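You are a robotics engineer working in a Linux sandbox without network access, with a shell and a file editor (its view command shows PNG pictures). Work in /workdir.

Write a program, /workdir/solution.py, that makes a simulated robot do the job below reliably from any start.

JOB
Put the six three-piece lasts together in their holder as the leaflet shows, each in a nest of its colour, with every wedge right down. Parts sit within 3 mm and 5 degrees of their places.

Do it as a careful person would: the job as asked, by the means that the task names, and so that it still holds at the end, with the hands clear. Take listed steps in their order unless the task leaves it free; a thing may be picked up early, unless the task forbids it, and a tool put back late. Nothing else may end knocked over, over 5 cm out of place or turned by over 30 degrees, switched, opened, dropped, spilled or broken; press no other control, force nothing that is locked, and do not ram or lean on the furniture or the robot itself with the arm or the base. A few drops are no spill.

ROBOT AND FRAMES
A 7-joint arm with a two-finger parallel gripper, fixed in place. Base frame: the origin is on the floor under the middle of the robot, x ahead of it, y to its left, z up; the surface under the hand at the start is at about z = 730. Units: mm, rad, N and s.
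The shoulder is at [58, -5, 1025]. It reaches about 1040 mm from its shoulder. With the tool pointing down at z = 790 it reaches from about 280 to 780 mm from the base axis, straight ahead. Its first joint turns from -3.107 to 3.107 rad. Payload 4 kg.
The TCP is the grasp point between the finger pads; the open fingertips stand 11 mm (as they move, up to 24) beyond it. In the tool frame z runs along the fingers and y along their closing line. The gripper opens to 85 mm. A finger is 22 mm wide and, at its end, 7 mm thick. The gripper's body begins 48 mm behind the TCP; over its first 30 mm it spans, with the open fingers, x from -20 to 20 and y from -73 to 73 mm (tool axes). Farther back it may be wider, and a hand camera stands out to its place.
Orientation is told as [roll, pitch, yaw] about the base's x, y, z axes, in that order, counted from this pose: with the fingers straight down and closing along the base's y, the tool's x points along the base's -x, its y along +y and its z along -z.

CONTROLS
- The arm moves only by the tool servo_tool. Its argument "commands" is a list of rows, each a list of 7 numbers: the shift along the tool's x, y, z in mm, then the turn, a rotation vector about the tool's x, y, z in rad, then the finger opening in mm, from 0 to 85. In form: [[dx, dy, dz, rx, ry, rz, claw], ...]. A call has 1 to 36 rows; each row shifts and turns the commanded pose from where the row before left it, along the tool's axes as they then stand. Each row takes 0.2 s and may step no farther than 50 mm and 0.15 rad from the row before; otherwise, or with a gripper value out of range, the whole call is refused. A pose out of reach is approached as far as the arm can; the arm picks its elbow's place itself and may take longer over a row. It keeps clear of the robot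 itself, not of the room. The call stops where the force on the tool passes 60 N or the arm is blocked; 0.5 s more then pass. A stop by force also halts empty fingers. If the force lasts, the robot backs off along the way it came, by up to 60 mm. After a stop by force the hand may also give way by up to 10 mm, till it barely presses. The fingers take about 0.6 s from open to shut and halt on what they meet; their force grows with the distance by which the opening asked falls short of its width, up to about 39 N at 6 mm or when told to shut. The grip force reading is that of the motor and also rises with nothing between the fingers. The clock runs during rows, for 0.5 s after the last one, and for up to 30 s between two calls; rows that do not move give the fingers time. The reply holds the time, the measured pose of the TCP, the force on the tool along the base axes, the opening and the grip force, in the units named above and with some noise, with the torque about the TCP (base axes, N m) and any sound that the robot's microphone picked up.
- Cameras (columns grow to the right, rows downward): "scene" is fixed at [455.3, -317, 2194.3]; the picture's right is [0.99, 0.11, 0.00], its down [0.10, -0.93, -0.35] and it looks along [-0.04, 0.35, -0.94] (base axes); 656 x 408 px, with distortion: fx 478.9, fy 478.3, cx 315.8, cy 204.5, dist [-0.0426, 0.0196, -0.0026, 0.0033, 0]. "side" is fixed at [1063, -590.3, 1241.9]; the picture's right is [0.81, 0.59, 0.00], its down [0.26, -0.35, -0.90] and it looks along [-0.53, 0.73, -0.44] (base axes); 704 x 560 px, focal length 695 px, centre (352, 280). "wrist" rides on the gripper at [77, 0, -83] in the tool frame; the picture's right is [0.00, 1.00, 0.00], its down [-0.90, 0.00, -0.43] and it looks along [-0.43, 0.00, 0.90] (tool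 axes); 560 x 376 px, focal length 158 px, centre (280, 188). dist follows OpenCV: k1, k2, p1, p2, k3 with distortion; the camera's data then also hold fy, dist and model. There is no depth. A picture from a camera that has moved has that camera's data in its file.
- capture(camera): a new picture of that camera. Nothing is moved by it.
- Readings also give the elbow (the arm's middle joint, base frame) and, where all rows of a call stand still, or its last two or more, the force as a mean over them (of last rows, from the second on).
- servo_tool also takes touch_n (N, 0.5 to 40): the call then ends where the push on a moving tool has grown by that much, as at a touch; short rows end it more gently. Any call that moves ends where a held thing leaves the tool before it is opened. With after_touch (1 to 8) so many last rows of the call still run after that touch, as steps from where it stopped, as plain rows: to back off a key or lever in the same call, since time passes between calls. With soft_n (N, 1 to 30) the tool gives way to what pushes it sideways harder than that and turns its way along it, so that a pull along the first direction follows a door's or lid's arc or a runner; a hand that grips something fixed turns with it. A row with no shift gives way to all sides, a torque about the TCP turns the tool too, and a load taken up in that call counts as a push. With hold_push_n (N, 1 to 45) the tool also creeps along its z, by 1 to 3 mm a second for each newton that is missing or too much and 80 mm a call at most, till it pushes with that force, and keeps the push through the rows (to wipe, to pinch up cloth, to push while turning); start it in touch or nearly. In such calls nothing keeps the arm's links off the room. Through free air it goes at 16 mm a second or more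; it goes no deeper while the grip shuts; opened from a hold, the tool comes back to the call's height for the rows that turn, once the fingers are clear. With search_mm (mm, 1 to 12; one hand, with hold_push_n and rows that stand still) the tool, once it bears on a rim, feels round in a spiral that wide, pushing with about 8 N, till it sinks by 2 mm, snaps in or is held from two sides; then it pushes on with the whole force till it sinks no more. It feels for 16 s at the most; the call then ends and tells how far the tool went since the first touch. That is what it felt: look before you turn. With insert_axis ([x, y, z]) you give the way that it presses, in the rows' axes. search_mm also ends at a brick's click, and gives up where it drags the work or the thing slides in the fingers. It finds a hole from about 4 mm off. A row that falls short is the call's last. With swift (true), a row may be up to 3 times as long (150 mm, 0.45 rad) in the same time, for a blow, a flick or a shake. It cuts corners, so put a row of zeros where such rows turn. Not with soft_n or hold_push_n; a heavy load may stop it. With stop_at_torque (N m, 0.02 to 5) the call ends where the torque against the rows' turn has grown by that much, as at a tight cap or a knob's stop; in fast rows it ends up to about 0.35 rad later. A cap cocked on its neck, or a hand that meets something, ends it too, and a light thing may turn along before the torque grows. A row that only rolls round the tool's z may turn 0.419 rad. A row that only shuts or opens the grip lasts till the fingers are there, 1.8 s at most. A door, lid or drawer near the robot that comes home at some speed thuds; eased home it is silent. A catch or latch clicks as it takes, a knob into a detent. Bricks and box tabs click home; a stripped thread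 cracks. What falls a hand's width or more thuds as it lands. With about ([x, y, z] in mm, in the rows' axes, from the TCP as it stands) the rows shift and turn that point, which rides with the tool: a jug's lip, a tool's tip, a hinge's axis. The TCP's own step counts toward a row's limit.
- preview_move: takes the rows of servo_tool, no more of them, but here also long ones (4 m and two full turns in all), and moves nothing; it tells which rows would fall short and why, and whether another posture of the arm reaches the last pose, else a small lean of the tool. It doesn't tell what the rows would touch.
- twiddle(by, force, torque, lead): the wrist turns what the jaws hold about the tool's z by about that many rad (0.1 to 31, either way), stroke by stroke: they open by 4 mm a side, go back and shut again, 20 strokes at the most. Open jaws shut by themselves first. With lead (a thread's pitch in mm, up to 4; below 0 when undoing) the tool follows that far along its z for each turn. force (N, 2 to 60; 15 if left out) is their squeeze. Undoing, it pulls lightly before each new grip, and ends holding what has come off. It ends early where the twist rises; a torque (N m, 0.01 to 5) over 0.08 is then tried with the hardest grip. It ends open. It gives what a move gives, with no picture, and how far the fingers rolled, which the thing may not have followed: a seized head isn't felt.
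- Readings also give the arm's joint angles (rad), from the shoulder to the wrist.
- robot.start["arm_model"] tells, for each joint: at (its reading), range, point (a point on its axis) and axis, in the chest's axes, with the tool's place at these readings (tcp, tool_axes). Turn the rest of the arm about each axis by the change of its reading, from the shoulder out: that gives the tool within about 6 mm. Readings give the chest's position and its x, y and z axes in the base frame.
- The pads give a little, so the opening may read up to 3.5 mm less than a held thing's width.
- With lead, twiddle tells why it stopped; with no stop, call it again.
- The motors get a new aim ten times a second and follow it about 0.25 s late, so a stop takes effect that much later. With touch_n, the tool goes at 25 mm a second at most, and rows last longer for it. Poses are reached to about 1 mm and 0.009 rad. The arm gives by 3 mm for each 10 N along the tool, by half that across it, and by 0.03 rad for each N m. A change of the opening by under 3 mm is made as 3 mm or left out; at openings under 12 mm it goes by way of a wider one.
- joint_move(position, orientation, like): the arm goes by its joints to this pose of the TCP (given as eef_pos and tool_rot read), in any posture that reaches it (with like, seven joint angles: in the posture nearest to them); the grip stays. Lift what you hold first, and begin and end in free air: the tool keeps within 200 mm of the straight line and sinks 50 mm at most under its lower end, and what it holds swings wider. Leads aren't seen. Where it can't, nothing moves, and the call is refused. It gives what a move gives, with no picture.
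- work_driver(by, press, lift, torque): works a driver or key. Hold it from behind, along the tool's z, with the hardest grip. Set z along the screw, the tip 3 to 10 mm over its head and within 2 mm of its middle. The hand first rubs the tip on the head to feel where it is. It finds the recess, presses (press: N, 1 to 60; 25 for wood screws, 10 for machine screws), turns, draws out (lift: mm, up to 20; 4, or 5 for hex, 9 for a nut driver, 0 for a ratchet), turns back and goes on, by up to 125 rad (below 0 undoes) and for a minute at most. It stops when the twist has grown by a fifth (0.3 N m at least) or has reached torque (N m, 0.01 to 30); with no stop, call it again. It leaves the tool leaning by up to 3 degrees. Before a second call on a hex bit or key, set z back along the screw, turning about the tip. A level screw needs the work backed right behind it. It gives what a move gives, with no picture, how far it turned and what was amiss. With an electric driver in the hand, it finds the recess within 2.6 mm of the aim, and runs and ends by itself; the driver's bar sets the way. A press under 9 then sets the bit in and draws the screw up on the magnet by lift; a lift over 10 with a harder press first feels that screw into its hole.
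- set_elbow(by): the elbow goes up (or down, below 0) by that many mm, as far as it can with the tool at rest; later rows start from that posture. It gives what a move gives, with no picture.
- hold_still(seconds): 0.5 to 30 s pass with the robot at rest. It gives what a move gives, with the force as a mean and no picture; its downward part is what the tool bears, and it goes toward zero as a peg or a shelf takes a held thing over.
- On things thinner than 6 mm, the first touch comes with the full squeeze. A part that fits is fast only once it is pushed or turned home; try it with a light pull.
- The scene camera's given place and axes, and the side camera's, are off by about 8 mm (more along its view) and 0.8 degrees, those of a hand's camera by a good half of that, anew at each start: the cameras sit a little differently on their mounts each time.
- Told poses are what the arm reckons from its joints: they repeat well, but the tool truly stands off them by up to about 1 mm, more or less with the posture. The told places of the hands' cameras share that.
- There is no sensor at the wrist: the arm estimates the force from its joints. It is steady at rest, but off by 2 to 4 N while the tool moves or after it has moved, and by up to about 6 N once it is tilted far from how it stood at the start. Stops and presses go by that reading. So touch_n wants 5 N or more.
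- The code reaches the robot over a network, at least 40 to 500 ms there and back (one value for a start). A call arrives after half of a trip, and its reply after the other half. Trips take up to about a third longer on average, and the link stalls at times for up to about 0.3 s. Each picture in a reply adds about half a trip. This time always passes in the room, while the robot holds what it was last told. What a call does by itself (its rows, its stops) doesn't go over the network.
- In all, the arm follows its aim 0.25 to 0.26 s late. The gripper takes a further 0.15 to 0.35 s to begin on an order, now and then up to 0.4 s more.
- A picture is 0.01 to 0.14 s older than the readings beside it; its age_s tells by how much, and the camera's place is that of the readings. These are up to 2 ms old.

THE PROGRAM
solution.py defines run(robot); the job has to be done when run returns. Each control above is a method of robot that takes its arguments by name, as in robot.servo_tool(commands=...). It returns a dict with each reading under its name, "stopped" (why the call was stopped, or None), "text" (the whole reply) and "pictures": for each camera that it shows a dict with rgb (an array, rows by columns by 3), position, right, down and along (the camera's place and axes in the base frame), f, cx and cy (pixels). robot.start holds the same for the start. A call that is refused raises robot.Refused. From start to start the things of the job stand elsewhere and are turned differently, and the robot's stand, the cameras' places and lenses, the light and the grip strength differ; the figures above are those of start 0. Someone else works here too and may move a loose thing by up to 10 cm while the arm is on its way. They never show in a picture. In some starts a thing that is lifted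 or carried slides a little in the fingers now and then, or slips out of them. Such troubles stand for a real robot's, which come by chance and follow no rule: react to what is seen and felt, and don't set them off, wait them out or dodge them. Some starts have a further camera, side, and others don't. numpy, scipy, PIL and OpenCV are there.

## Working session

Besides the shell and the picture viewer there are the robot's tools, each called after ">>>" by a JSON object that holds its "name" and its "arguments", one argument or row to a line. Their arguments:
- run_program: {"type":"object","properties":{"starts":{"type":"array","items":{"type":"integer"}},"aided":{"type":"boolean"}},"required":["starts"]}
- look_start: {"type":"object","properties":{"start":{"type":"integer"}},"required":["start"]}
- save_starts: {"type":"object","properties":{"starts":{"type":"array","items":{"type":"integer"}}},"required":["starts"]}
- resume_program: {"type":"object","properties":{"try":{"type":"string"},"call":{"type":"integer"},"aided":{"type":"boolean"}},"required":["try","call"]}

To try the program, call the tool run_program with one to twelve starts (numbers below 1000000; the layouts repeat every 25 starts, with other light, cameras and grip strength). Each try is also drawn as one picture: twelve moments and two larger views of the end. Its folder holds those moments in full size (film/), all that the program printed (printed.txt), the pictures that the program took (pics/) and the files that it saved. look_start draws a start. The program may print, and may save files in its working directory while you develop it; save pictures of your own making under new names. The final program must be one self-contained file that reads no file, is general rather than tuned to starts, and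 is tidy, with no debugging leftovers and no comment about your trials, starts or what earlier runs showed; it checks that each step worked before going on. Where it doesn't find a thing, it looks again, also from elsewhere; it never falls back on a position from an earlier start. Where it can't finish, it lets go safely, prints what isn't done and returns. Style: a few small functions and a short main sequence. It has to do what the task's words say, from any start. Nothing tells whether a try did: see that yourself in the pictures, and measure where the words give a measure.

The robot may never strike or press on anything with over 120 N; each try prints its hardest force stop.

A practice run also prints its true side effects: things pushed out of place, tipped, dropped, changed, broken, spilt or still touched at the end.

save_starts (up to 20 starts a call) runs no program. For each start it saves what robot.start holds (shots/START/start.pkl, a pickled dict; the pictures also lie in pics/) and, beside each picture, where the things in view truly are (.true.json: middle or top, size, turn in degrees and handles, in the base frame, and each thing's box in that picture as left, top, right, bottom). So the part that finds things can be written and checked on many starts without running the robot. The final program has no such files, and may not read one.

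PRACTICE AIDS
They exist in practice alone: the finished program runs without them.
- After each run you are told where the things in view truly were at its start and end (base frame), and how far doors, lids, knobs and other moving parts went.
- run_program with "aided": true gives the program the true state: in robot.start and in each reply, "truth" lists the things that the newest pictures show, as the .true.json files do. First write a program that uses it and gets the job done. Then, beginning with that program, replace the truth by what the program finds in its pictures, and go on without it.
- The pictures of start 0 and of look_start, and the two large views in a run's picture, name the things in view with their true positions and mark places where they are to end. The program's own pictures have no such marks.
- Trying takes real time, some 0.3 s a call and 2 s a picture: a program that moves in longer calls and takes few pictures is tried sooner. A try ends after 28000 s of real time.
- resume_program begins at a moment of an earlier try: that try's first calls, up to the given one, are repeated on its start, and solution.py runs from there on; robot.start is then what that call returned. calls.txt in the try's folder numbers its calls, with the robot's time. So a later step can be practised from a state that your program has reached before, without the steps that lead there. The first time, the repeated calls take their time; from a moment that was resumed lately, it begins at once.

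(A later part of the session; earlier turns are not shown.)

```bash
cd /workdir && ls && wc -l src/* && cat src/00_head.py src/05_dev.py src/10_shapes.py src/20_holder.py
```

```text
__pycache__
ba.py
build.py
cols.pkl
core.py
crops.py
dev.py
dev2.py
fit_heel.py
fit_heel2.py
fit_rim.py
fit_toe.py
fit_toe2.py
fit_wedge.py
fitshape.py
geo.py
he0.npy
he0full.npy
heel.pkl
heel2.pkl
mont.py
o1.py
o2.py
o3.py
pics
rim.pkl
rough.pkl
runs
sets.py
shots
solution.py
src
start0
stats.py
t_area.py
t_cal.py
t_find.py
t_holder.py
t_plan.py
toe.pkl
toe2.pkl
v
   67 src/00_head.py
    8 src/05_dev.py
  167 src/10_shapes.py
   60 src/20_holder.py
  148 src/30_view.py
  130 src/35_find.py
  149 src/40_arm.py
  140 src/50_grasp.py
   98 src/60_bench.py
   88 src/70_hands.py
 1055 total
"""Puts six three-piece lasts together in their holder: the toes, then the heels, then the wedges.

Poses are 4x4 matrices in the base frame, in mm. The three pieces of a last share one frame:
its origin lies on the sole under the wedge, y points to the toe and z up.
"""
from dataclasses import dataclass, field
from functools import cached_property, lru_cache
from itertools import islice, product

import cv2
import numpy as np
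from numpy.linalg import inv, norm
from scipy import ndimage
from scipy.interpolate import CubicSpline
from scipy.spatial import ConvexHull, cKDTree
from scipy.spatial.transform import Rotation

GREEN, YELLOW, BLUE = range(3)
COLOURS = ("green", "yellow", "blue")
UP = np.array([0.0, 0.0, 1.0])


class Trouble(Exception):
    """A step did not work out."""


# ---------------------------------------------------------------- poses

def unit(v):
    return v / (norm(v, axis=-1, keepdims=True) + 1e-12)


def turn(axes, degrees):
    return Rotation.from_euler(axes, degrees, degrees=True).as_matrix()


def frame(place=(0, 0, 0), axes=np.eye(3)):
    pose = np.eye(4)
    pose[:3, :3], pose[:3, 3] = axes, place
    return pose


def carry(pose, points):
    return points @ pose[:3, :3].T + pose[:3, 3]


def nudge(step, about=np.zeros(3)):
    """The motion that turns by the rotation vector step[3:] about a point and shifts by step[:3]."""
    axes = Rotation.from_rotvec(step[3:]).as_matrix()
    return frame(about + step[:3] - axes @ about, axes)


def raised(pose, height):
    return frame(UP * height) @ pose


def degrees_between(a, b):
    return np.degrees(Rotation.from_matrix(a[:3, :3].T @ b[:3, :3]).magnitude())


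def bearing(v):
    return np.degrees(np.arctan2(v[1], v[0]))


def corners(low, high):
    return np.array(list(product(*zip(low, high))), float)

def NOTE(*a):
    def f(x):
        if isinstance(x, (list, tuple)): return '(' + ' '.join(map(f, x)) + ')'
        if isinstance(x, np.ndarray): return '[' + ' '.join('%.1f' % v for v in x.ravel()) + ']'
        return '%.2f' % x if isinstance(x, (float, np.floating)) else str(x)[:60]
    print('  ', *map(f, a))


# ---------------------------------------------------------------- the pieces

SIZES = (0.874, 0.932, 1.0)
HEIGHT, GAP, TAPER = 58.7, 7.9, 0.049  # the cut faces lie at y = +-(GAP + TAPER * z)
GROOVE, TONGUE, KNOB = (4.9, 5.75), (4.45, 5.0), (7.0, 5.0, 14.5)
STATIONS = np.array([0, 0.18, 0.38, 0.57, 0.76, 0.92, 1, 0.92, 0.76, 0.57, 0.38, 0.18, 0])
# Level by level, for the largest size: z, the length from the cut face, and x at the stations along it.
RIGHT_TOE = np.array([
    (0, 73.6, 17.2, 20.4, 25.3, 24.9, 18.1, 7.5, -5.5, -18.4, -27.0, -28.6, -25.3, -21.3, -17.2),
    (2, 74.7, 18.8, 21.6, 26.4, 26.6, 18.3, 7.7, -5.4, -19.4, -27.6, -29.1, -25.9, -21.7, -18.7),
    (5, 74.8, 19.8, 22.6, 27.3, 27.1, 19.4, 8.4, -6.3, -20.8, -27.6, -29.4, -26.2, -21.8, -19.8),
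    (10, 75.5, 20.2, 23.2, 27.8, 27.3, 19.2, 8.2, -7.1, -21.8, -26.4, -29.1, -26.2, -21.5, -20.3),
    (16, 72.2, 20.3, 23.2, 27.1, 26.6, 19.4, 8.4, -6.7, -20.2, -25.4, -27.6, -25.3, -21.3, -20.3),
    (23, 62.0, 20.9, 22.8, 25.3, 25.0, 19.9, 8.7, -5.5, -17.0, -22.4, -24.6, -23.7, -21.3, -20.9),
    (31.4, 43.7, 21.6, 21.9, 22.3, 22.1, 18.5, 8.6, -3.7, -12.8, -18.1, -20.4, -21.3, -21.6, -21.6),
    (37, 36.1, 19.4, 18.2, 18.0, 18.0, 15.6, 7.7, -2.7, -11.0, -15.6, -17.9, -18.8, -19.4, -19.4),
    (43, 28.7, 17.0, 14.7, 14.4, 14.0, 12.5, 6.8, -1.8, -9.3, -13.1, -15.1, -16.4, -16.9, -17.0),
    (50, 24.1, 14.3, 13.3, 13.4, 11.4, 9.9, 5.9, -0.8, -7.4, -10.7, -12.8, -14.1, -14.5, -14.3),
    (56, 20.8, 13.0, 12.7, 12.5, 10.1, 8.4, 5.5, -0.1, -6.3, -9.2, -11.1, -12.4, -12.9, -13.0),
    (58.7, 19.0, 11.2, 11.0, 10.6, 9.8, 8.2, 5.4, 0.1, -5.5, -8.3, -9.9, -10.7, -11.1, -11.2)])
HALF_HEEL = np.array([
    (0, 41.1, 17.0, 18.4, 18.4, 17.1, 14.0, 8.2), (2, 41.8, 18.7, 19.6, 19.8, 18.6, 15.4, 9.1),
    (5, 42.9, 19.8, 20.7, 20.9, 19.5, 16.5, 10.9), (12, 43.7, 20.2, 21.2, 21.5, 20.3, 17.1, 11.4),
    (21, 43.2, 20.6, 21.6, 21.6, 20.3, 17.2, 11.3), (31.4, 40.5, 21.7, 21.7, 21.3, 20.1, 17.2, 11.1),
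    (40, 37.2, 18.2, 18.6, 18.2, 17.1, 14.8, 9.7), (50, 33.7, 14.4, 15.0, 14.7, 13.8, 12.0, 7.9),
    (56, 31.5, 13.0, 13.1, 12.8, 12.1, 10.6, 7.4), (58.7, 29.7, 11.2, 11.0, 10.8, 10.3, 9.1, 6.2)])


def subdivide(counts):
    """Cuts segments into pieces: for each piece, its segment and where along it its middle lies."""
    which = np.repeat(np.arange(len(counts)), counts)
    first = np.repeat(np.cumsum(counts) - counts, counts)
    return which, (np.arange(len(which)) - first + 0.5) / counts[which]


def loft(rings, cap):
    """Corners and triangles of the solid through rings that run anticlockwise, from the lowest up."""
    levels, count = np.shape(rings)[:2]
    faces = [face[::-1] for face in cap] + [np.add(face, (levels - 1) * count) for face in cap]
    for level, j in product(range(levels - 1), range(count)):
        a, b = level * count + j, level * count + (j + 1) % count
        c, d = a + count, b + count
        faces += [(a, b, d), (a, d, c)] if j < count // 2 else [(a, b, c), (b, d, c)]
    return np.reshape(rings, (-1, 3)), np.array(faces)


def grooved_piece(table, size):
    """A toe, or a heel turned round: a stack of outlines that begin and end at the groove."""
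    half, depth = GROOVE
    smooth = CubicSpline(np.arange(13), np.eye(13))(np.linspace(0, 12, 25))
    rings = []
    for z, length, *xs in table * size:
        x = np.r_[half, half, smooth @ xs, -half, -half]
        y = np.r_[depth, 0, smooth @ STATIONS * length, 0, depth] + GAP * size + TAPER * z
        rings.append(np.c_[x, y, np.full(29, z)])
    cap = [(0, j, j + 1) for j in range(1, 14)] + [(0, 14, 28)] + [(28, j, j + 1) for j in range(14, 27)]
    return loft(rings, cap)


def wedge_body(size):
    top, (half, depth) = 58.0 * size, TONGUE
    levels = [(0, 17.1, 3, 0.01), (2.79, 19.9, 3, 0.01), (2.8, 19.9, 3, 2.5), (9, 20.4, half, depth),
              (30.6 * size, 21.75, half, depth), (top - 2.8, 12.5, half, depth), (top, 11.2, half, depth)]
    rings = []
    for z, width, x, out in levels:
        y = GAP * size + TAPER * z
        side = np.array([(x, -y - out), (x, -y), (width * size, -y), (width * size, y), (x, y), (x, y + out)])
        rings.append(np.c_[np.r_[side, -side], np.full(12, z)])
    cap = [(2, 3, 4), (2, 4, 1), (4, 5, 6), (4, 6, 7), (1, 4, 7)]
    return loft(rings, cap + [np.add(face, 6) % 12 for face in cap])


def wedge_knob(size):
    radius, *heights = KNOB
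    circle = turn("z", np.arange(16)[:, None] * 22.5)[:, :, 0] * radius
    return loft([circle + UP * (58.0 * size + z) for z in heights], [(0, j, j + 1) for j in range(1, 15)])


def first_hit(rays, triangles):
    """How many of its lengths each ray from the origin runs till it enters the solid."""
    normals = np.cross(triangles[:, 1] - triangles[:, 0], triangles[:, 2] - triangles[:, 0])
    offsets = (normals * triangles[:, 0]).sum(1)
    triangles, normals, offsets = (a[offsets < 0] for a in (triangles, normals, offsets))
    sides = np.cross(triangles, triangles[:, [1, 2, 0]])
    within = (rays @ sides[:, 0].T <= 0) & (rays @ sides[:, 1].T <= 0) & (rays @ sides[:, 2].T <= 0)
    return np.where(within, offsets / np.minimum(rays @ normals.T, -1e-12), np.inf).min(1)


class Shape:
    """The mesh of a left toe, right toe, heel or wedge of one colour, and what follows from it."""

    def __init__(self, name, colour):
        self.name, self.colour, self.kind = f"{COLOURS[colour]} {name}", colour, name.split()[-1]
        size = SIZES[colour]
        if name == "wedge":
            points, faces = wedge_body(size)
        elif name == "heel":
            points, faces = grooved_piece(np.c_[HALF_HEEL, 0 * HALF_HEEL[:, 0], -HALF_HEEL[:, :1:-1]], size)
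            points = points * [-1, -1, 1]
        else:
            points, faces = grooved_piece(RIGHT_TOE if name == "right toe" else
                                          np.c_[RIGHT_TOE[:, :2], -RIGHT_TOE[:, :1:-1]], size)
        self.painted = len(points)  # the points after these belong to the steel knob
        volumes = np.linalg.det(points[faces]) / 6
        self.volume = volumes.sum()
        self.middle = volumes @ points[faces].sum(1) / 4 / self.volume
        if name == "wedge":
            knob, knob_faces = wedge_knob(size)
            points, faces = np.r_[points, knob], np.r_[faces, knob_faces + len(points)]
        self.points, self.faces, triangles = points, faces, points[faces]
        spans = np.cross(triangles[:, 1] - triangles[:, 0], triangles[:, 2] - triangles[:, 0])
        self.normals = unit(spans)
        owner = {(face[i - 1], face[i]): k for k, face in enumerate(faces.tolist()) for i in range(3)}
        edges = np.array([(a, b, k, owner[b, a]) for (a, b), k in owner.items() if a < b])
        self.edges, self.edge_faces = edges[:, :2], edges[:, 2:]
        self.sharp = np.prod(self.normals[self.edge_faces], 1).sum(1) < 0.7
        areas = norm(spans, axis=1) / 2
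        which = np.searchsorted(np.cumsum(areas), np.arange(5, areas.sum(), 10))
        blend = np.random.default_rng(0).dirichlet(np.ones(3), len(which))
        self.skin, self.skin_normals = np.einsum("ij,ijk->ik", blend, triangles[which]), self.normals[which]
        self.hull = ConvexHull(points)
        self.outer = points[self.hull.vertices]

    def contour(self, local, f):
        """The visible outline and creases, with the piece at that pose in a camera's frame: points on
        them, their normals in the picture, whether the background lies beyond, and each one's length."""
        points = carry(local, self.points)
        front = ((self.normals @ local[:3, :3].T * points[self.faces[:, 0]]).sum(1) < 0)[self.edge_faces]
        drawn = np.flatnonzero((front[:, 0] != front[:, 1]) | (self.sharp & front[:, 0]))
        start, end = points[self.edges[drawn].T]
        run = (end[:, :2] / end[:, 2:] - start[:, :2] / start[:, 2:]) * f
        counts = np.ceil(norm(run, axis=1) / 3 + 1e-9).astype(int)
        which, share = subdivide(counts)
        spots = start[which] + (end - start)[which] * share[:, None]
        normals = (unit(run)[:, ::-1] * np.where(front[drawn, :1], [-1, 1], [1, -1]))[which]
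        rays, aside = spots / spots[:, 2:], np.c_[normals, 0 * share] / f
        near, far = np.split(first_hit(np.r_[rays + 0.02 * aside, rays + 2.5 * aside], points[self.faces]), 2)
        keep = (near > spots[:, 2] - 1) & (np.isinf(near) == np.isinf(far))
        outline = np.isinf(near) & (self.edges[drawn[which], 0] < self.painted)
        return spots[keep], normals[keep], outline[keep], (norm(run, axis=1) / counts)[which][keep]


shape_of = lru_cache(Shape)
NAMES = ("left toe", "right toe", "heel", "wedge")
ABOUT_FACE = frame(axes=turn("z", 180))  # a wedge is the same either way round


def shape_for(kind, nest):
    """Nests 0, 2 and 4 are for left feet."""
    return shape_of(NAMES[nest % 2] if kind == "toe" else kind, nest // 2)


@dataclass(eq=False)
class Piece:
    shape: Shape
    pose: np.ndarray
    match: float = 0.0  # the share of its outline that was found in the pictures

    @property
    def middle(self):
        return carry(self.pose, self.shape.middle)

    @property
    def outer(self):
        return carry(self.pose, self.shape.outer)



# ---------------------------------------------------------------- the holder
# Its frame lies in the middle of the plate's top, with x along the row and y toward the toes.

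HOLDER_Z, PITCH, RIM_Z, RIM_RADIUS = 755.0, 83.15, 2.3, 2.3
RIM = np.array([  # the middle line of the largest right nest's rim
    (0, -70.8), (6.6, -70.5), (12.3, -67.3), (17.2, -62.4), (21.3, -53.8), (23.5, -42.8), (28.1, 0.5),
    (31.2, 31.8), (29, 37.3), (24.5, 46.3), (16.4, 56.9), (9.5, 63.5), (4.8, 67.1), (-1.2, 69),
    (-6.4, 69.6), (-12.1, 69.4), (-17.3, 67.8), (-22.1, 64.6), (-25.8, 59.6), (-28.7, 53), (-30.2, 45.4),
    (-31.3, 31.8), (-28.1, 0.5), (-23.5, -42.8), (-21.3, -53.8), (-17.2, -62.4), (-12.3, -67.3), (-6.6, -70.5)])


@lru_cache
def rim_line(nest):
    """Points and tangents along a rim, in the holder's frame. Nests 0, 2 and 4 are for left feet."""
    size = SIZES[nest // 2]
    outward = unit(np.roll(RIM, -1, 0) - np.roll(RIM, 1, 0))[:, ::-1] * [1, -1]
    line = (RIM * size + outward * 2.75 * (1 - size)) * [1 if nest % 2 else -1, 1]
    line = np.c_[line + [(nest - 2.5) * PITCH, 0], np.full(len(line), RIM_Z)]
    steps = np.roll(line, -1, 0) - line
    which, share = subdivide(np.maximum(1, norm(steps, axis=1) // 4).astype(int))
    return line[which] + steps[which] * share[:, None], unit(steps)[which]


def nest_pose(holder, nest):
    return holder @ frame(((nest - 2.5) * PITCH, -16.45 * SIZES[nest // 2], 0))


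SLABS = np.array([  # low and high corners of the bench, the board, its lip and the plate
    ((-900, -600, -60), (900, 600, -25)), ((-441, -263, -60), (443, 123, -16)),
    ((-441, 109, -60), (443, 123, -4)), ((-258, -88, -60), (258, 88, 0))])


def floor_z(points, margin=0):
    """The height of what lies under points or within a margin of them, all in the holder's frame."""
    flat = points[..., None, :2]
    within = ((flat > SLABS[:, 0, :2] - margin) & (flat < SLABS[:, 1, :2] + margin)).all(-1)
    return np.where(within, SLABS[:, 1, 2], -60).max(-1)


def spot_holder(view):
    """The rough pose at which the coloured rims match a picture best, and how well they do."""
    cell, low = 4.0, np.array([-400.0, -1100.0])
    x, y = np.meshgrid(np.arange(400) * cell + low[0], np.arange(550) * cell + low[1])
    pixels = view.project(np.dstack([x, y, np.full_like(x, HOLDER_Z)])).astype("f4")
    lines = cv2.morphologyEx(view.tints, cv2.MORPH_TOPHAT, np.ones((5, 5), "u1"))
    lines = cv2.remap(np.minimum(lines, 0.3), pixels, None, cv2.INTER_LINEAR)
    lines = cv2.GaussianBlur(lines, (0, 0), 1.0) - cv2.GaussianBlur(lines, (0, 0), 4.0)
    best = (0.0, None)
    for angle in range(0, 360, 3):
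        stencil = np.zeros((135, 135, 3), "f4")
        for nest in range(6):
            i, j = np.round(rim_line(nest)[0] @ turn("z", angle)[:2].T / cell + 67).astype(int).T
            stencil[j, i, nest // 2] = 1
        match = cv2.matchTemplate(lines, stencil, cv2.TM_CCORR) / stencil.sum()
        _, score, _, at = cv2.minMaxLoc(match)
        if score > best[0]:
            best = (score, frame((*(low + (np.array(at) + 67) * cell), HOLDER_Z), turn("z", angle)))
    return best
```

```bash
cd /workdir && cat src/30_view.py src/35_find.py
```

```text
# ---------------------------------------------------------------- pictures

TINTS = np.array([(-0.7, 1, -0.3), (0.3, 0.7, -1), (-0.7, -0.3, 1)], "f4")  # of the log colours
BRIGHTNESS = (0, 40, 120, 190, 225, 250)
LEAST_TINT = ((0.36, 0.28, 0.34, 0.35, 0.22, 0.1), (0.6, 0.6, 0.72, 0.68, 0.36, 0.09), (0.22, 0.15, 0.24, 0.24, 0.17, 0.1))


def paint_of(rgb):
    """For each pixel and colour, how sure it is (0 to 1) that the pixel shows that paint. Highlights are paler."""
    tints, brightness = np.log(rgb + 10) @ TINTS.T, rgb.max(-1)
    least = np.stack([np.interp(brightness, BRIGHTNESS, row) for row in LEAST_TINT], -1)
    hue_fits = (rgb + [4, 0, 0])[..., [1, 0, 2]] >= brightness[..., None]
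    return (np.clip(2 * tints / least - 1.5, 0, 1) * hue_fits).astype("f4")


class View:
    """A picture with the pose of its camera (x right, y down, z ahead)."""

    def __init__(self, picture, mount=np.eye(4)):
        axes = np.stack([picture["right"], picture["down"], picture["along"]], 1)
        self.told = frame(picture["position"], Rotation.from_matrix(axes).as_matrix())
        self.camera = self.told @ mount
        self.rgb = np.asarray(picture["rgb"], "f4")
        self.f, self.middle = picture["f"], np.array([picture["cx"], picture["cy"]]) - 0.5
        self.tints = np.log(self.rgb + 10) @ TINTS.T
        self.paint = paint_of(cv2.GaussianBlur(self.rgb, (0, 0), 0.6))
        self.tool, self.claw = None, None

    def pixels(self, local):
        return local[..., :2] / np.maximum(local[..., 2:], 1) * self.f + self.middle

    def project(self, points):
        return self.pixels(carry(inv(self.camera), points))

    def cover(self, solids, margin=0):
        """A mask of the convex solids, each given by its points."""
        mask = np.zeros(self.rgb.shape[:2], "u1")
        for points in solids:
            local = carry(inv(self.camera), points)
            local = local[local[:, 2] > 8]
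            if len(local) > 2:
                cv2.fillConvexPoly(mask, cv2.convexHull(np.round(self.pixels(local)).astype("i4")), 1)
        return cv2.dilate(mask, np.ones((2 * margin + 1,) * 2, "u1")) > 0

    @cached_property
    def hand(self):
        """A mask of the fingers, their links and the palm."""
        pad, finger, knuckle = (corners(*box) for box in hand_boxes(self.claw)[:3])
        link = np.r_[knuckle, corners((-20, 4, -76), (20, 74, -70))]
        solids = [solid * [1, side, 1] for solid in (pad, finger, link) for side in (1, -1)]
        return self.cover([carry(self.tool, solid) for solid in solids + [corners((-38, -38, -66), (30, 38, -57))]], 2)

    def slopes(self, local, normals):
        """How far image points move along their normals for each mm that they move in the camera's frame."""
        return np.c_[normals, -(normals * local[:, :2]).sum(1) / local[:, 2]] * self.f / local[:, 2:]


def look_up(image, pixels, outside=0):
    i, j = np.moveaxis(np.round(pixels).astype(int), -1, 0)
    inside = (i > 2) & (j > 2) & (i < image.shape[1] - 3) & (j < image.shape[0] - 3)
    return np.where(inside, image[j * inside, i * inside], outside)


def profiles(image, pixels, normals, steps):
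    """The image's values across an edge: one row for each pixel, one column for each step."""
    across = pixels[:, None] + normals[:, None] * steps[:, None]
    along = (normals[:, ::-1] * [1, -1])[:, None]
    return sum(cv2.remap(image, (across + side * along).astype("f4"), None, cv2.INTER_LINEAR,
                         borderMode=cv2.BORDER_REPLICATE) for side in (-0.8, 0, 0.8)) / 3


def find_edges(view, contour, colour, reach, hidden):
    """Looks for edges within reach (mm) of a contour. Gives its unhidden points, their slopes, how far (px)
    an edge is seen from each, how sure that is, and the points' outline flags and lengths."""
    local, normals, outline, length = (a[~look_up(hidden, view.pixels(contour[0]), True)] for a in contour)
    if len(local) == 0:
        return local, local, length, length, outline, length
    pixels, slopes, rows = view.pixels(local), view.slopes(local, normals), np.arange(len(local))
    reach = np.maximum(reach * norm(slopes, axis=1), 1.5)[:, None]
    span = np.ceil(reach.max()) + 2
    steps = np.arange(-span, span + 0.1, 0.5)
    rgb, paint = (profiles(image, pixels, normals, steps) for image in (view.rgb, view.paint))
    paint, logs, steps = paint[..., colour], np.log(rgb + 10), steps[4:-4]
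    contrast = norm(logs[:, 2:-6] - logs[:, 6:-2], axis=2)
    contrast = np.clip((contrast - 0.06) / (contrast + 0.2), 0, 1)
    leaves_paint = np.clip(paint[:, :-8] - paint[:, 8:], 0, 1)
    strength = contrast * np.where(outline[:, None], 0.2 + leaves_paint, 0.6)
    best = (strength * np.exp(-(steps / reach) ** 2) * (np.abs(steps) <= reach)).argmax(1)
    change = unit((rgb[:, 8:] - rgb[:, :-8])[rows, best])
    slope = np.einsum("ijk,ik->ij", rgb[:, 5:-3] - rgb[:, 3:-5], change)
    peak = np.where(np.abs(steps - steps[best, None]) <= 1, slope, -np.inf).argmax(1)
    mass = np.maximum(slope - 0.3 * slope[rows, peak, None], 0) * (np.abs(steps - steps[peak, None]) <= 1) + 1e-9
    return local, slopes, mass @ steps / mass.sum(1), np.minimum(2 * strength[rows, best], 1), outline, length


class Fit:
    """Gathers what the edges of a thing say about its shift and its turn about a point, and about the camera's."""

    def __init__(self, about, reach):
        self.about, self.reach, self.rows, self.misses, self.found, self.shown = about, reach, [], [], 0.0, 0.0

    def add(self, view, contour, colour, hidden):
        local, slopes, miss, sure, outline, length = find_edges(view, contour, colour, self.reach, hidden)
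        pull, lever = slopes @ view.camera[:3, :3].T, carry(view.camera, local) - self.about
        off = miss / np.maximum(norm(slopes, axis=1), 1)
        weight = np.sqrt(sure * length / 3 / (1 + (off / (0.3 * self.reach)) ** 2))
        self.rows.append(np.c_[pull, np.cross(lever, pull), -slopes, -np.cross(local, slopes)] * weight[:, None])
        self.misses.append(miss * weight)
        self.found += (sure * length * np.exp(-off ** 2))[outline].sum()
        self.shown += length[outline].sum()

    def step(self, trust, moved):
        """The next step. The rows of trust weigh all that has been moved against the edges."""
        count = len(moved)
        rows = np.vstack([np.diag(np.resize([0.2, 0.2, 0.2, 4, 4, 4], count)), trust] + [r[:, :count] for r in self.rows])
        return np.linalg.solve(rows.T @ rows, rows.T @ np.concatenate([0 * moved, -trust @ moved] + self.misses))

    @property
    def match(self):
        return self.found / max(self.shown, 60)


def rim_contour(view, holder, nest):
    """Both edges of a rim where they are seen steeply, in the form of Shape.contour."""
    line, tangents = rim_line(nest)
    local, tangents = carry(inv(view.camera) @ holder, line), tangents @ holder[:3, :3].T @ view.camera[:3, :3]
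    keep = (unit(local) @ view.camera[2, :3] < -0.6) & (local[:, 2] > 30)
    local, tangents = np.r_[local[keep], local[keep]], np.r_[tangents[keep], -tangents[keep]]
    aside = unit(np.cross(tangents, local))
    return local + RIM_RADIUS * aside, unit(aside[:, :2]), np.ones(len(local), bool), np.full(len(local), 3.0)


def fit_holder(views, holder, pieces, reaches, trust):
    """Fits the holder's pose to the rims in pictures. If trust has twelve columns, the cameras are
    moved on their mount as well. Gives the holder, the change of the mount and the match."""
    masks = [view.hand | view.cover([piece.outer for piece in pieces], 1) for view in views]
    cameras, moved = [view.camera for view in views], np.zeros(trust.shape[1])
    for reach in reaches:
        fit = Fit(holder[:3, 3], reach)
        for (view, mask), nest in product(zip(views, masks), range(6)):
            fit.add(view, rim_contour(view, holder, nest), nest // 2, mask)
        step = fit.step(trust, moved)
        holder, moved = nudge(step[:6], fit.about) @ holder, moved + step
        mount = nudge(np.r_[moved, np.zeros(6)][6:12])
        for view, camera in zip(views, cameras):
            view.camera = camera @ mount
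    return holder, mount, fit.match


# ---------------------------------------------------------------- finding the pieces

def hidden_in(view, piece, others):
    """Where the hand or other pieces hide a piece's edges, or show the same paint behind them."""
    def distance(thing):
        return norm(thing.middle - view.camera[:3, 3])

    return view.hand | view.cover([other.outer for other in others if norm(other.middle - piece.middle) < 160 and (
        other.shape.colour == piece.shape.colour or distance(other) < distance(piece))], 2)


def good_views(views, spot, count=6):
    near = [view for view in views if norm(spot - view.camera[:3, 3]) < 330
            and carry(inv(view.camera), spot)[2] > 50 and not look_up(view.hand, view.project(spot), True)]
    return sorted(near, key=lambda view: norm(spot - view.camera[:3, 3]))[:count]


def refine(piece, views, others=(), reaches=(8, 6, 4, 3, 2, 1.5, 1.5), trust=np.zeros((0, 6))):
    """The piece, moved to where its edges meet those in the pictures. The rows of trust weigh
    shifts and turns (about its middle) away from where it was thought to be."""
    masks = [hidden_in(view, piece, others) for view in views]
    shape, pose, moved = piece.shape, piece.pose, np.zeros(6)
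    for reach in reaches:
        fit = Fit(carry(pose, shape.middle), reach)
        for view, mask in zip(views, masks):
            fit.add(view, shape.contour(inv(view.camera) @ pose, view.f), shape.colour, mask)
        step = fit.step(trust, moved)
        pose, moved = nudge(step, fit.about) @ pose, moved + step
    return Piece(shape, pose, fit.match)


CELL, GRID_LOW, GRID_CELLS = 4.0, np.array([-680.0, -380.0, -46.0]), (340, 150, 42)


def carve(views, holder):
    """For each colour and cell over the bench, how well the pictures agree that there is such paint."""
    cells = np.moveaxis(np.indices(GRID_CELLS, "f4"), 0, -1) * CELL + GRID_LOW.astype("f4")
    room = (cells[..., 2] > floor_z(cells[:, :, :1]) + 2) & (cells[..., 2] < 80) & (np.abs(cells[..., 1] + 75) < 225)
    room &= np.abs(cells[..., 0]) < 600
    points = carry(holder, cells[room]).astype("f4")
    ayes, votes = np.zeros((2, len(points), 3), "f4")
    for view in views:
        near = np.flatnonzero(norm(points - view.camera[:3, 3].astype("f4"), axis=1) < 330)
        pixels = view.project(points[near])
        clear = ~look_up(view.hand, pixels, True)
        i, j = np.round(pixels[clear]).astype(int).T
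        paint = view.paint[j, i]
        ayes[near[clear]] += paint
        votes[near[clear]] += 1 - paint.sum(1, keepdims=True) + paint  # other paint may merely stand in front
    solid = np.zeros((3, *GRID_CELLS), "f4")
    solid[:, room] = (np.clip((ayes / np.maximum(votes, 2.6) - 0.6) / 0.3, 0, 1)).T
    return solid


def cell_of(points):
    return np.round((points - GRID_LOW) / CELL).astype(int)


def wipe(solid, outer):
    """Takes a convex body, given by its points in the holder's frame, out of the carved cells."""
    low, high = np.maximum(cell_of(outer.min(0)) - 3, 0), np.minimum(cell_of(outer.max(0)) + 4, GRID_CELLS)
    cells = np.indices(np.maximum(high - low, 0)).reshape(3, -1).T + low
    planes = ConvexHull(outer).equations
    solid[tuple(cells[((cells * CELL + GRID_LOW) @ planes[:, :3].T + planes[:, 3]).max(1) < 7].T)] = 0


@lru_cache
def postures(upright):
    if upright:
        return turn("z", np.arange(0, 360, 10)[:, None])
    tilts = [(tilt, spin) for tilt in range(20, 181, 20)
             for spin in np.linspace(0, 360, 1 + int(17 * np.sin(np.radians(tilt))), endpoint=False)]
    return turn("ZXZ", [(yaw, *tilt) for tilt in tilts for yaw in range(0, 360, 20)])


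def rough_poses(solid, spot, shape, upright, count):
    """The poses (holder's frame) near a spot at which the shape fills the carved cells best."""
    every = len(shape.skin) // 160
    skin, normals = shape.skin[::every] - shape.middle, shape.skin_normals[::every]
    probes, weights = np.r_[skin - 2 * normals, skin + 6 * normals], np.repeat([1, -1], len(skin)) / len(skin)
    shifts = np.array(list(product(range(-12, 13, 4), range(-12, 13, 4), [0]))) + np.r_[spot[:2], 0]
    shifts[:, 2] = floor_z(shifts)
    strides = np.array([GRID_CELLS[1] * GRID_CELLS[2], GRID_CELLS[2], 1])
    bases, rated = cell_of(shifts) @ strides, []
    for axes in postures(upright):
        lift = -UP * ((shape.outer - shape.middle) @ axes[2]).min()
        offsets = np.round((probes @ axes.T + lift) / CELL).astype(int) @ strides
        scores = solid.take(bases[:, None] + offsets, mode="clip") @ weights
        rated.append((scores.max(), frame(shifts[scores.argmax()] + lift - axes @ shape.middle, axes)))
    chosen = []
    for score, pose in sorted(rated, key=lambda pair: -pair[0]):
        if len(chosen) < count and all(np.trace(pose[:3, :3].T @ other[:3, :3]) < 2.55 for _, other in chosen):
            chosen.append((score, pose))
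    return chosen


def identify(solid, spot, colour, views, holder, others):
    """The piece that best explains the paint at a spot: one that stands, or else one that lies anyhow."""
    views, tried = good_views(views, carry(holder, spot)), []
    for upright, count in ((True, 2), (False, 6)):
        guesses = [(score, Piece(shape_of(name, colour), holder @ pose)) for name in NAMES
                   for score, pose in rough_poses(solid, spot, shape_of(name, colour), upright, count)]
        guesses.sort(key=lambda pair: -pair[0])
        fits = [refine(guess, views[:4], others, (9, 7, 5, 4, 3)) for _, guess in guesses[:2 * count]]
        tried += [refine(fit, views, others, (4, 3, 2, 1.5, 1.5)) for fit in sorted(fits, key=lambda fit: -fit.match)[:count]]
        best = max(tried, key=lambda piece: piece.match)
        if best.match > 0.56:
            break
    return best


def find_pieces(views, holder, known):
    """The pieces that the pictures show besides the known ones."""
    solids, found = carve(views, holder), []
    for colour, solid in enumerate(solids):
        for piece in known:
            wipe(solid, carry(inv(holder), piece.outer))
        for _ in range(10):
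            density = ndimage.gaussian_filter(solid, 3, truncate=2.5)
            if density.max() < 0.33:
                break
            spot = np.array(np.unravel_index(density.argmax(), GRID_CELLS)) * CELL + GRID_LOW
            piece = identify(solid, spot, colour, views, holder, known + found)
            wipe(solid, spot + corners([-9] * 3, [9] * 3))
            if piece.match > 0.4:
                found.append(piece)
                wipe(solid, carry(inv(holder), piece.outer))
    return found
```

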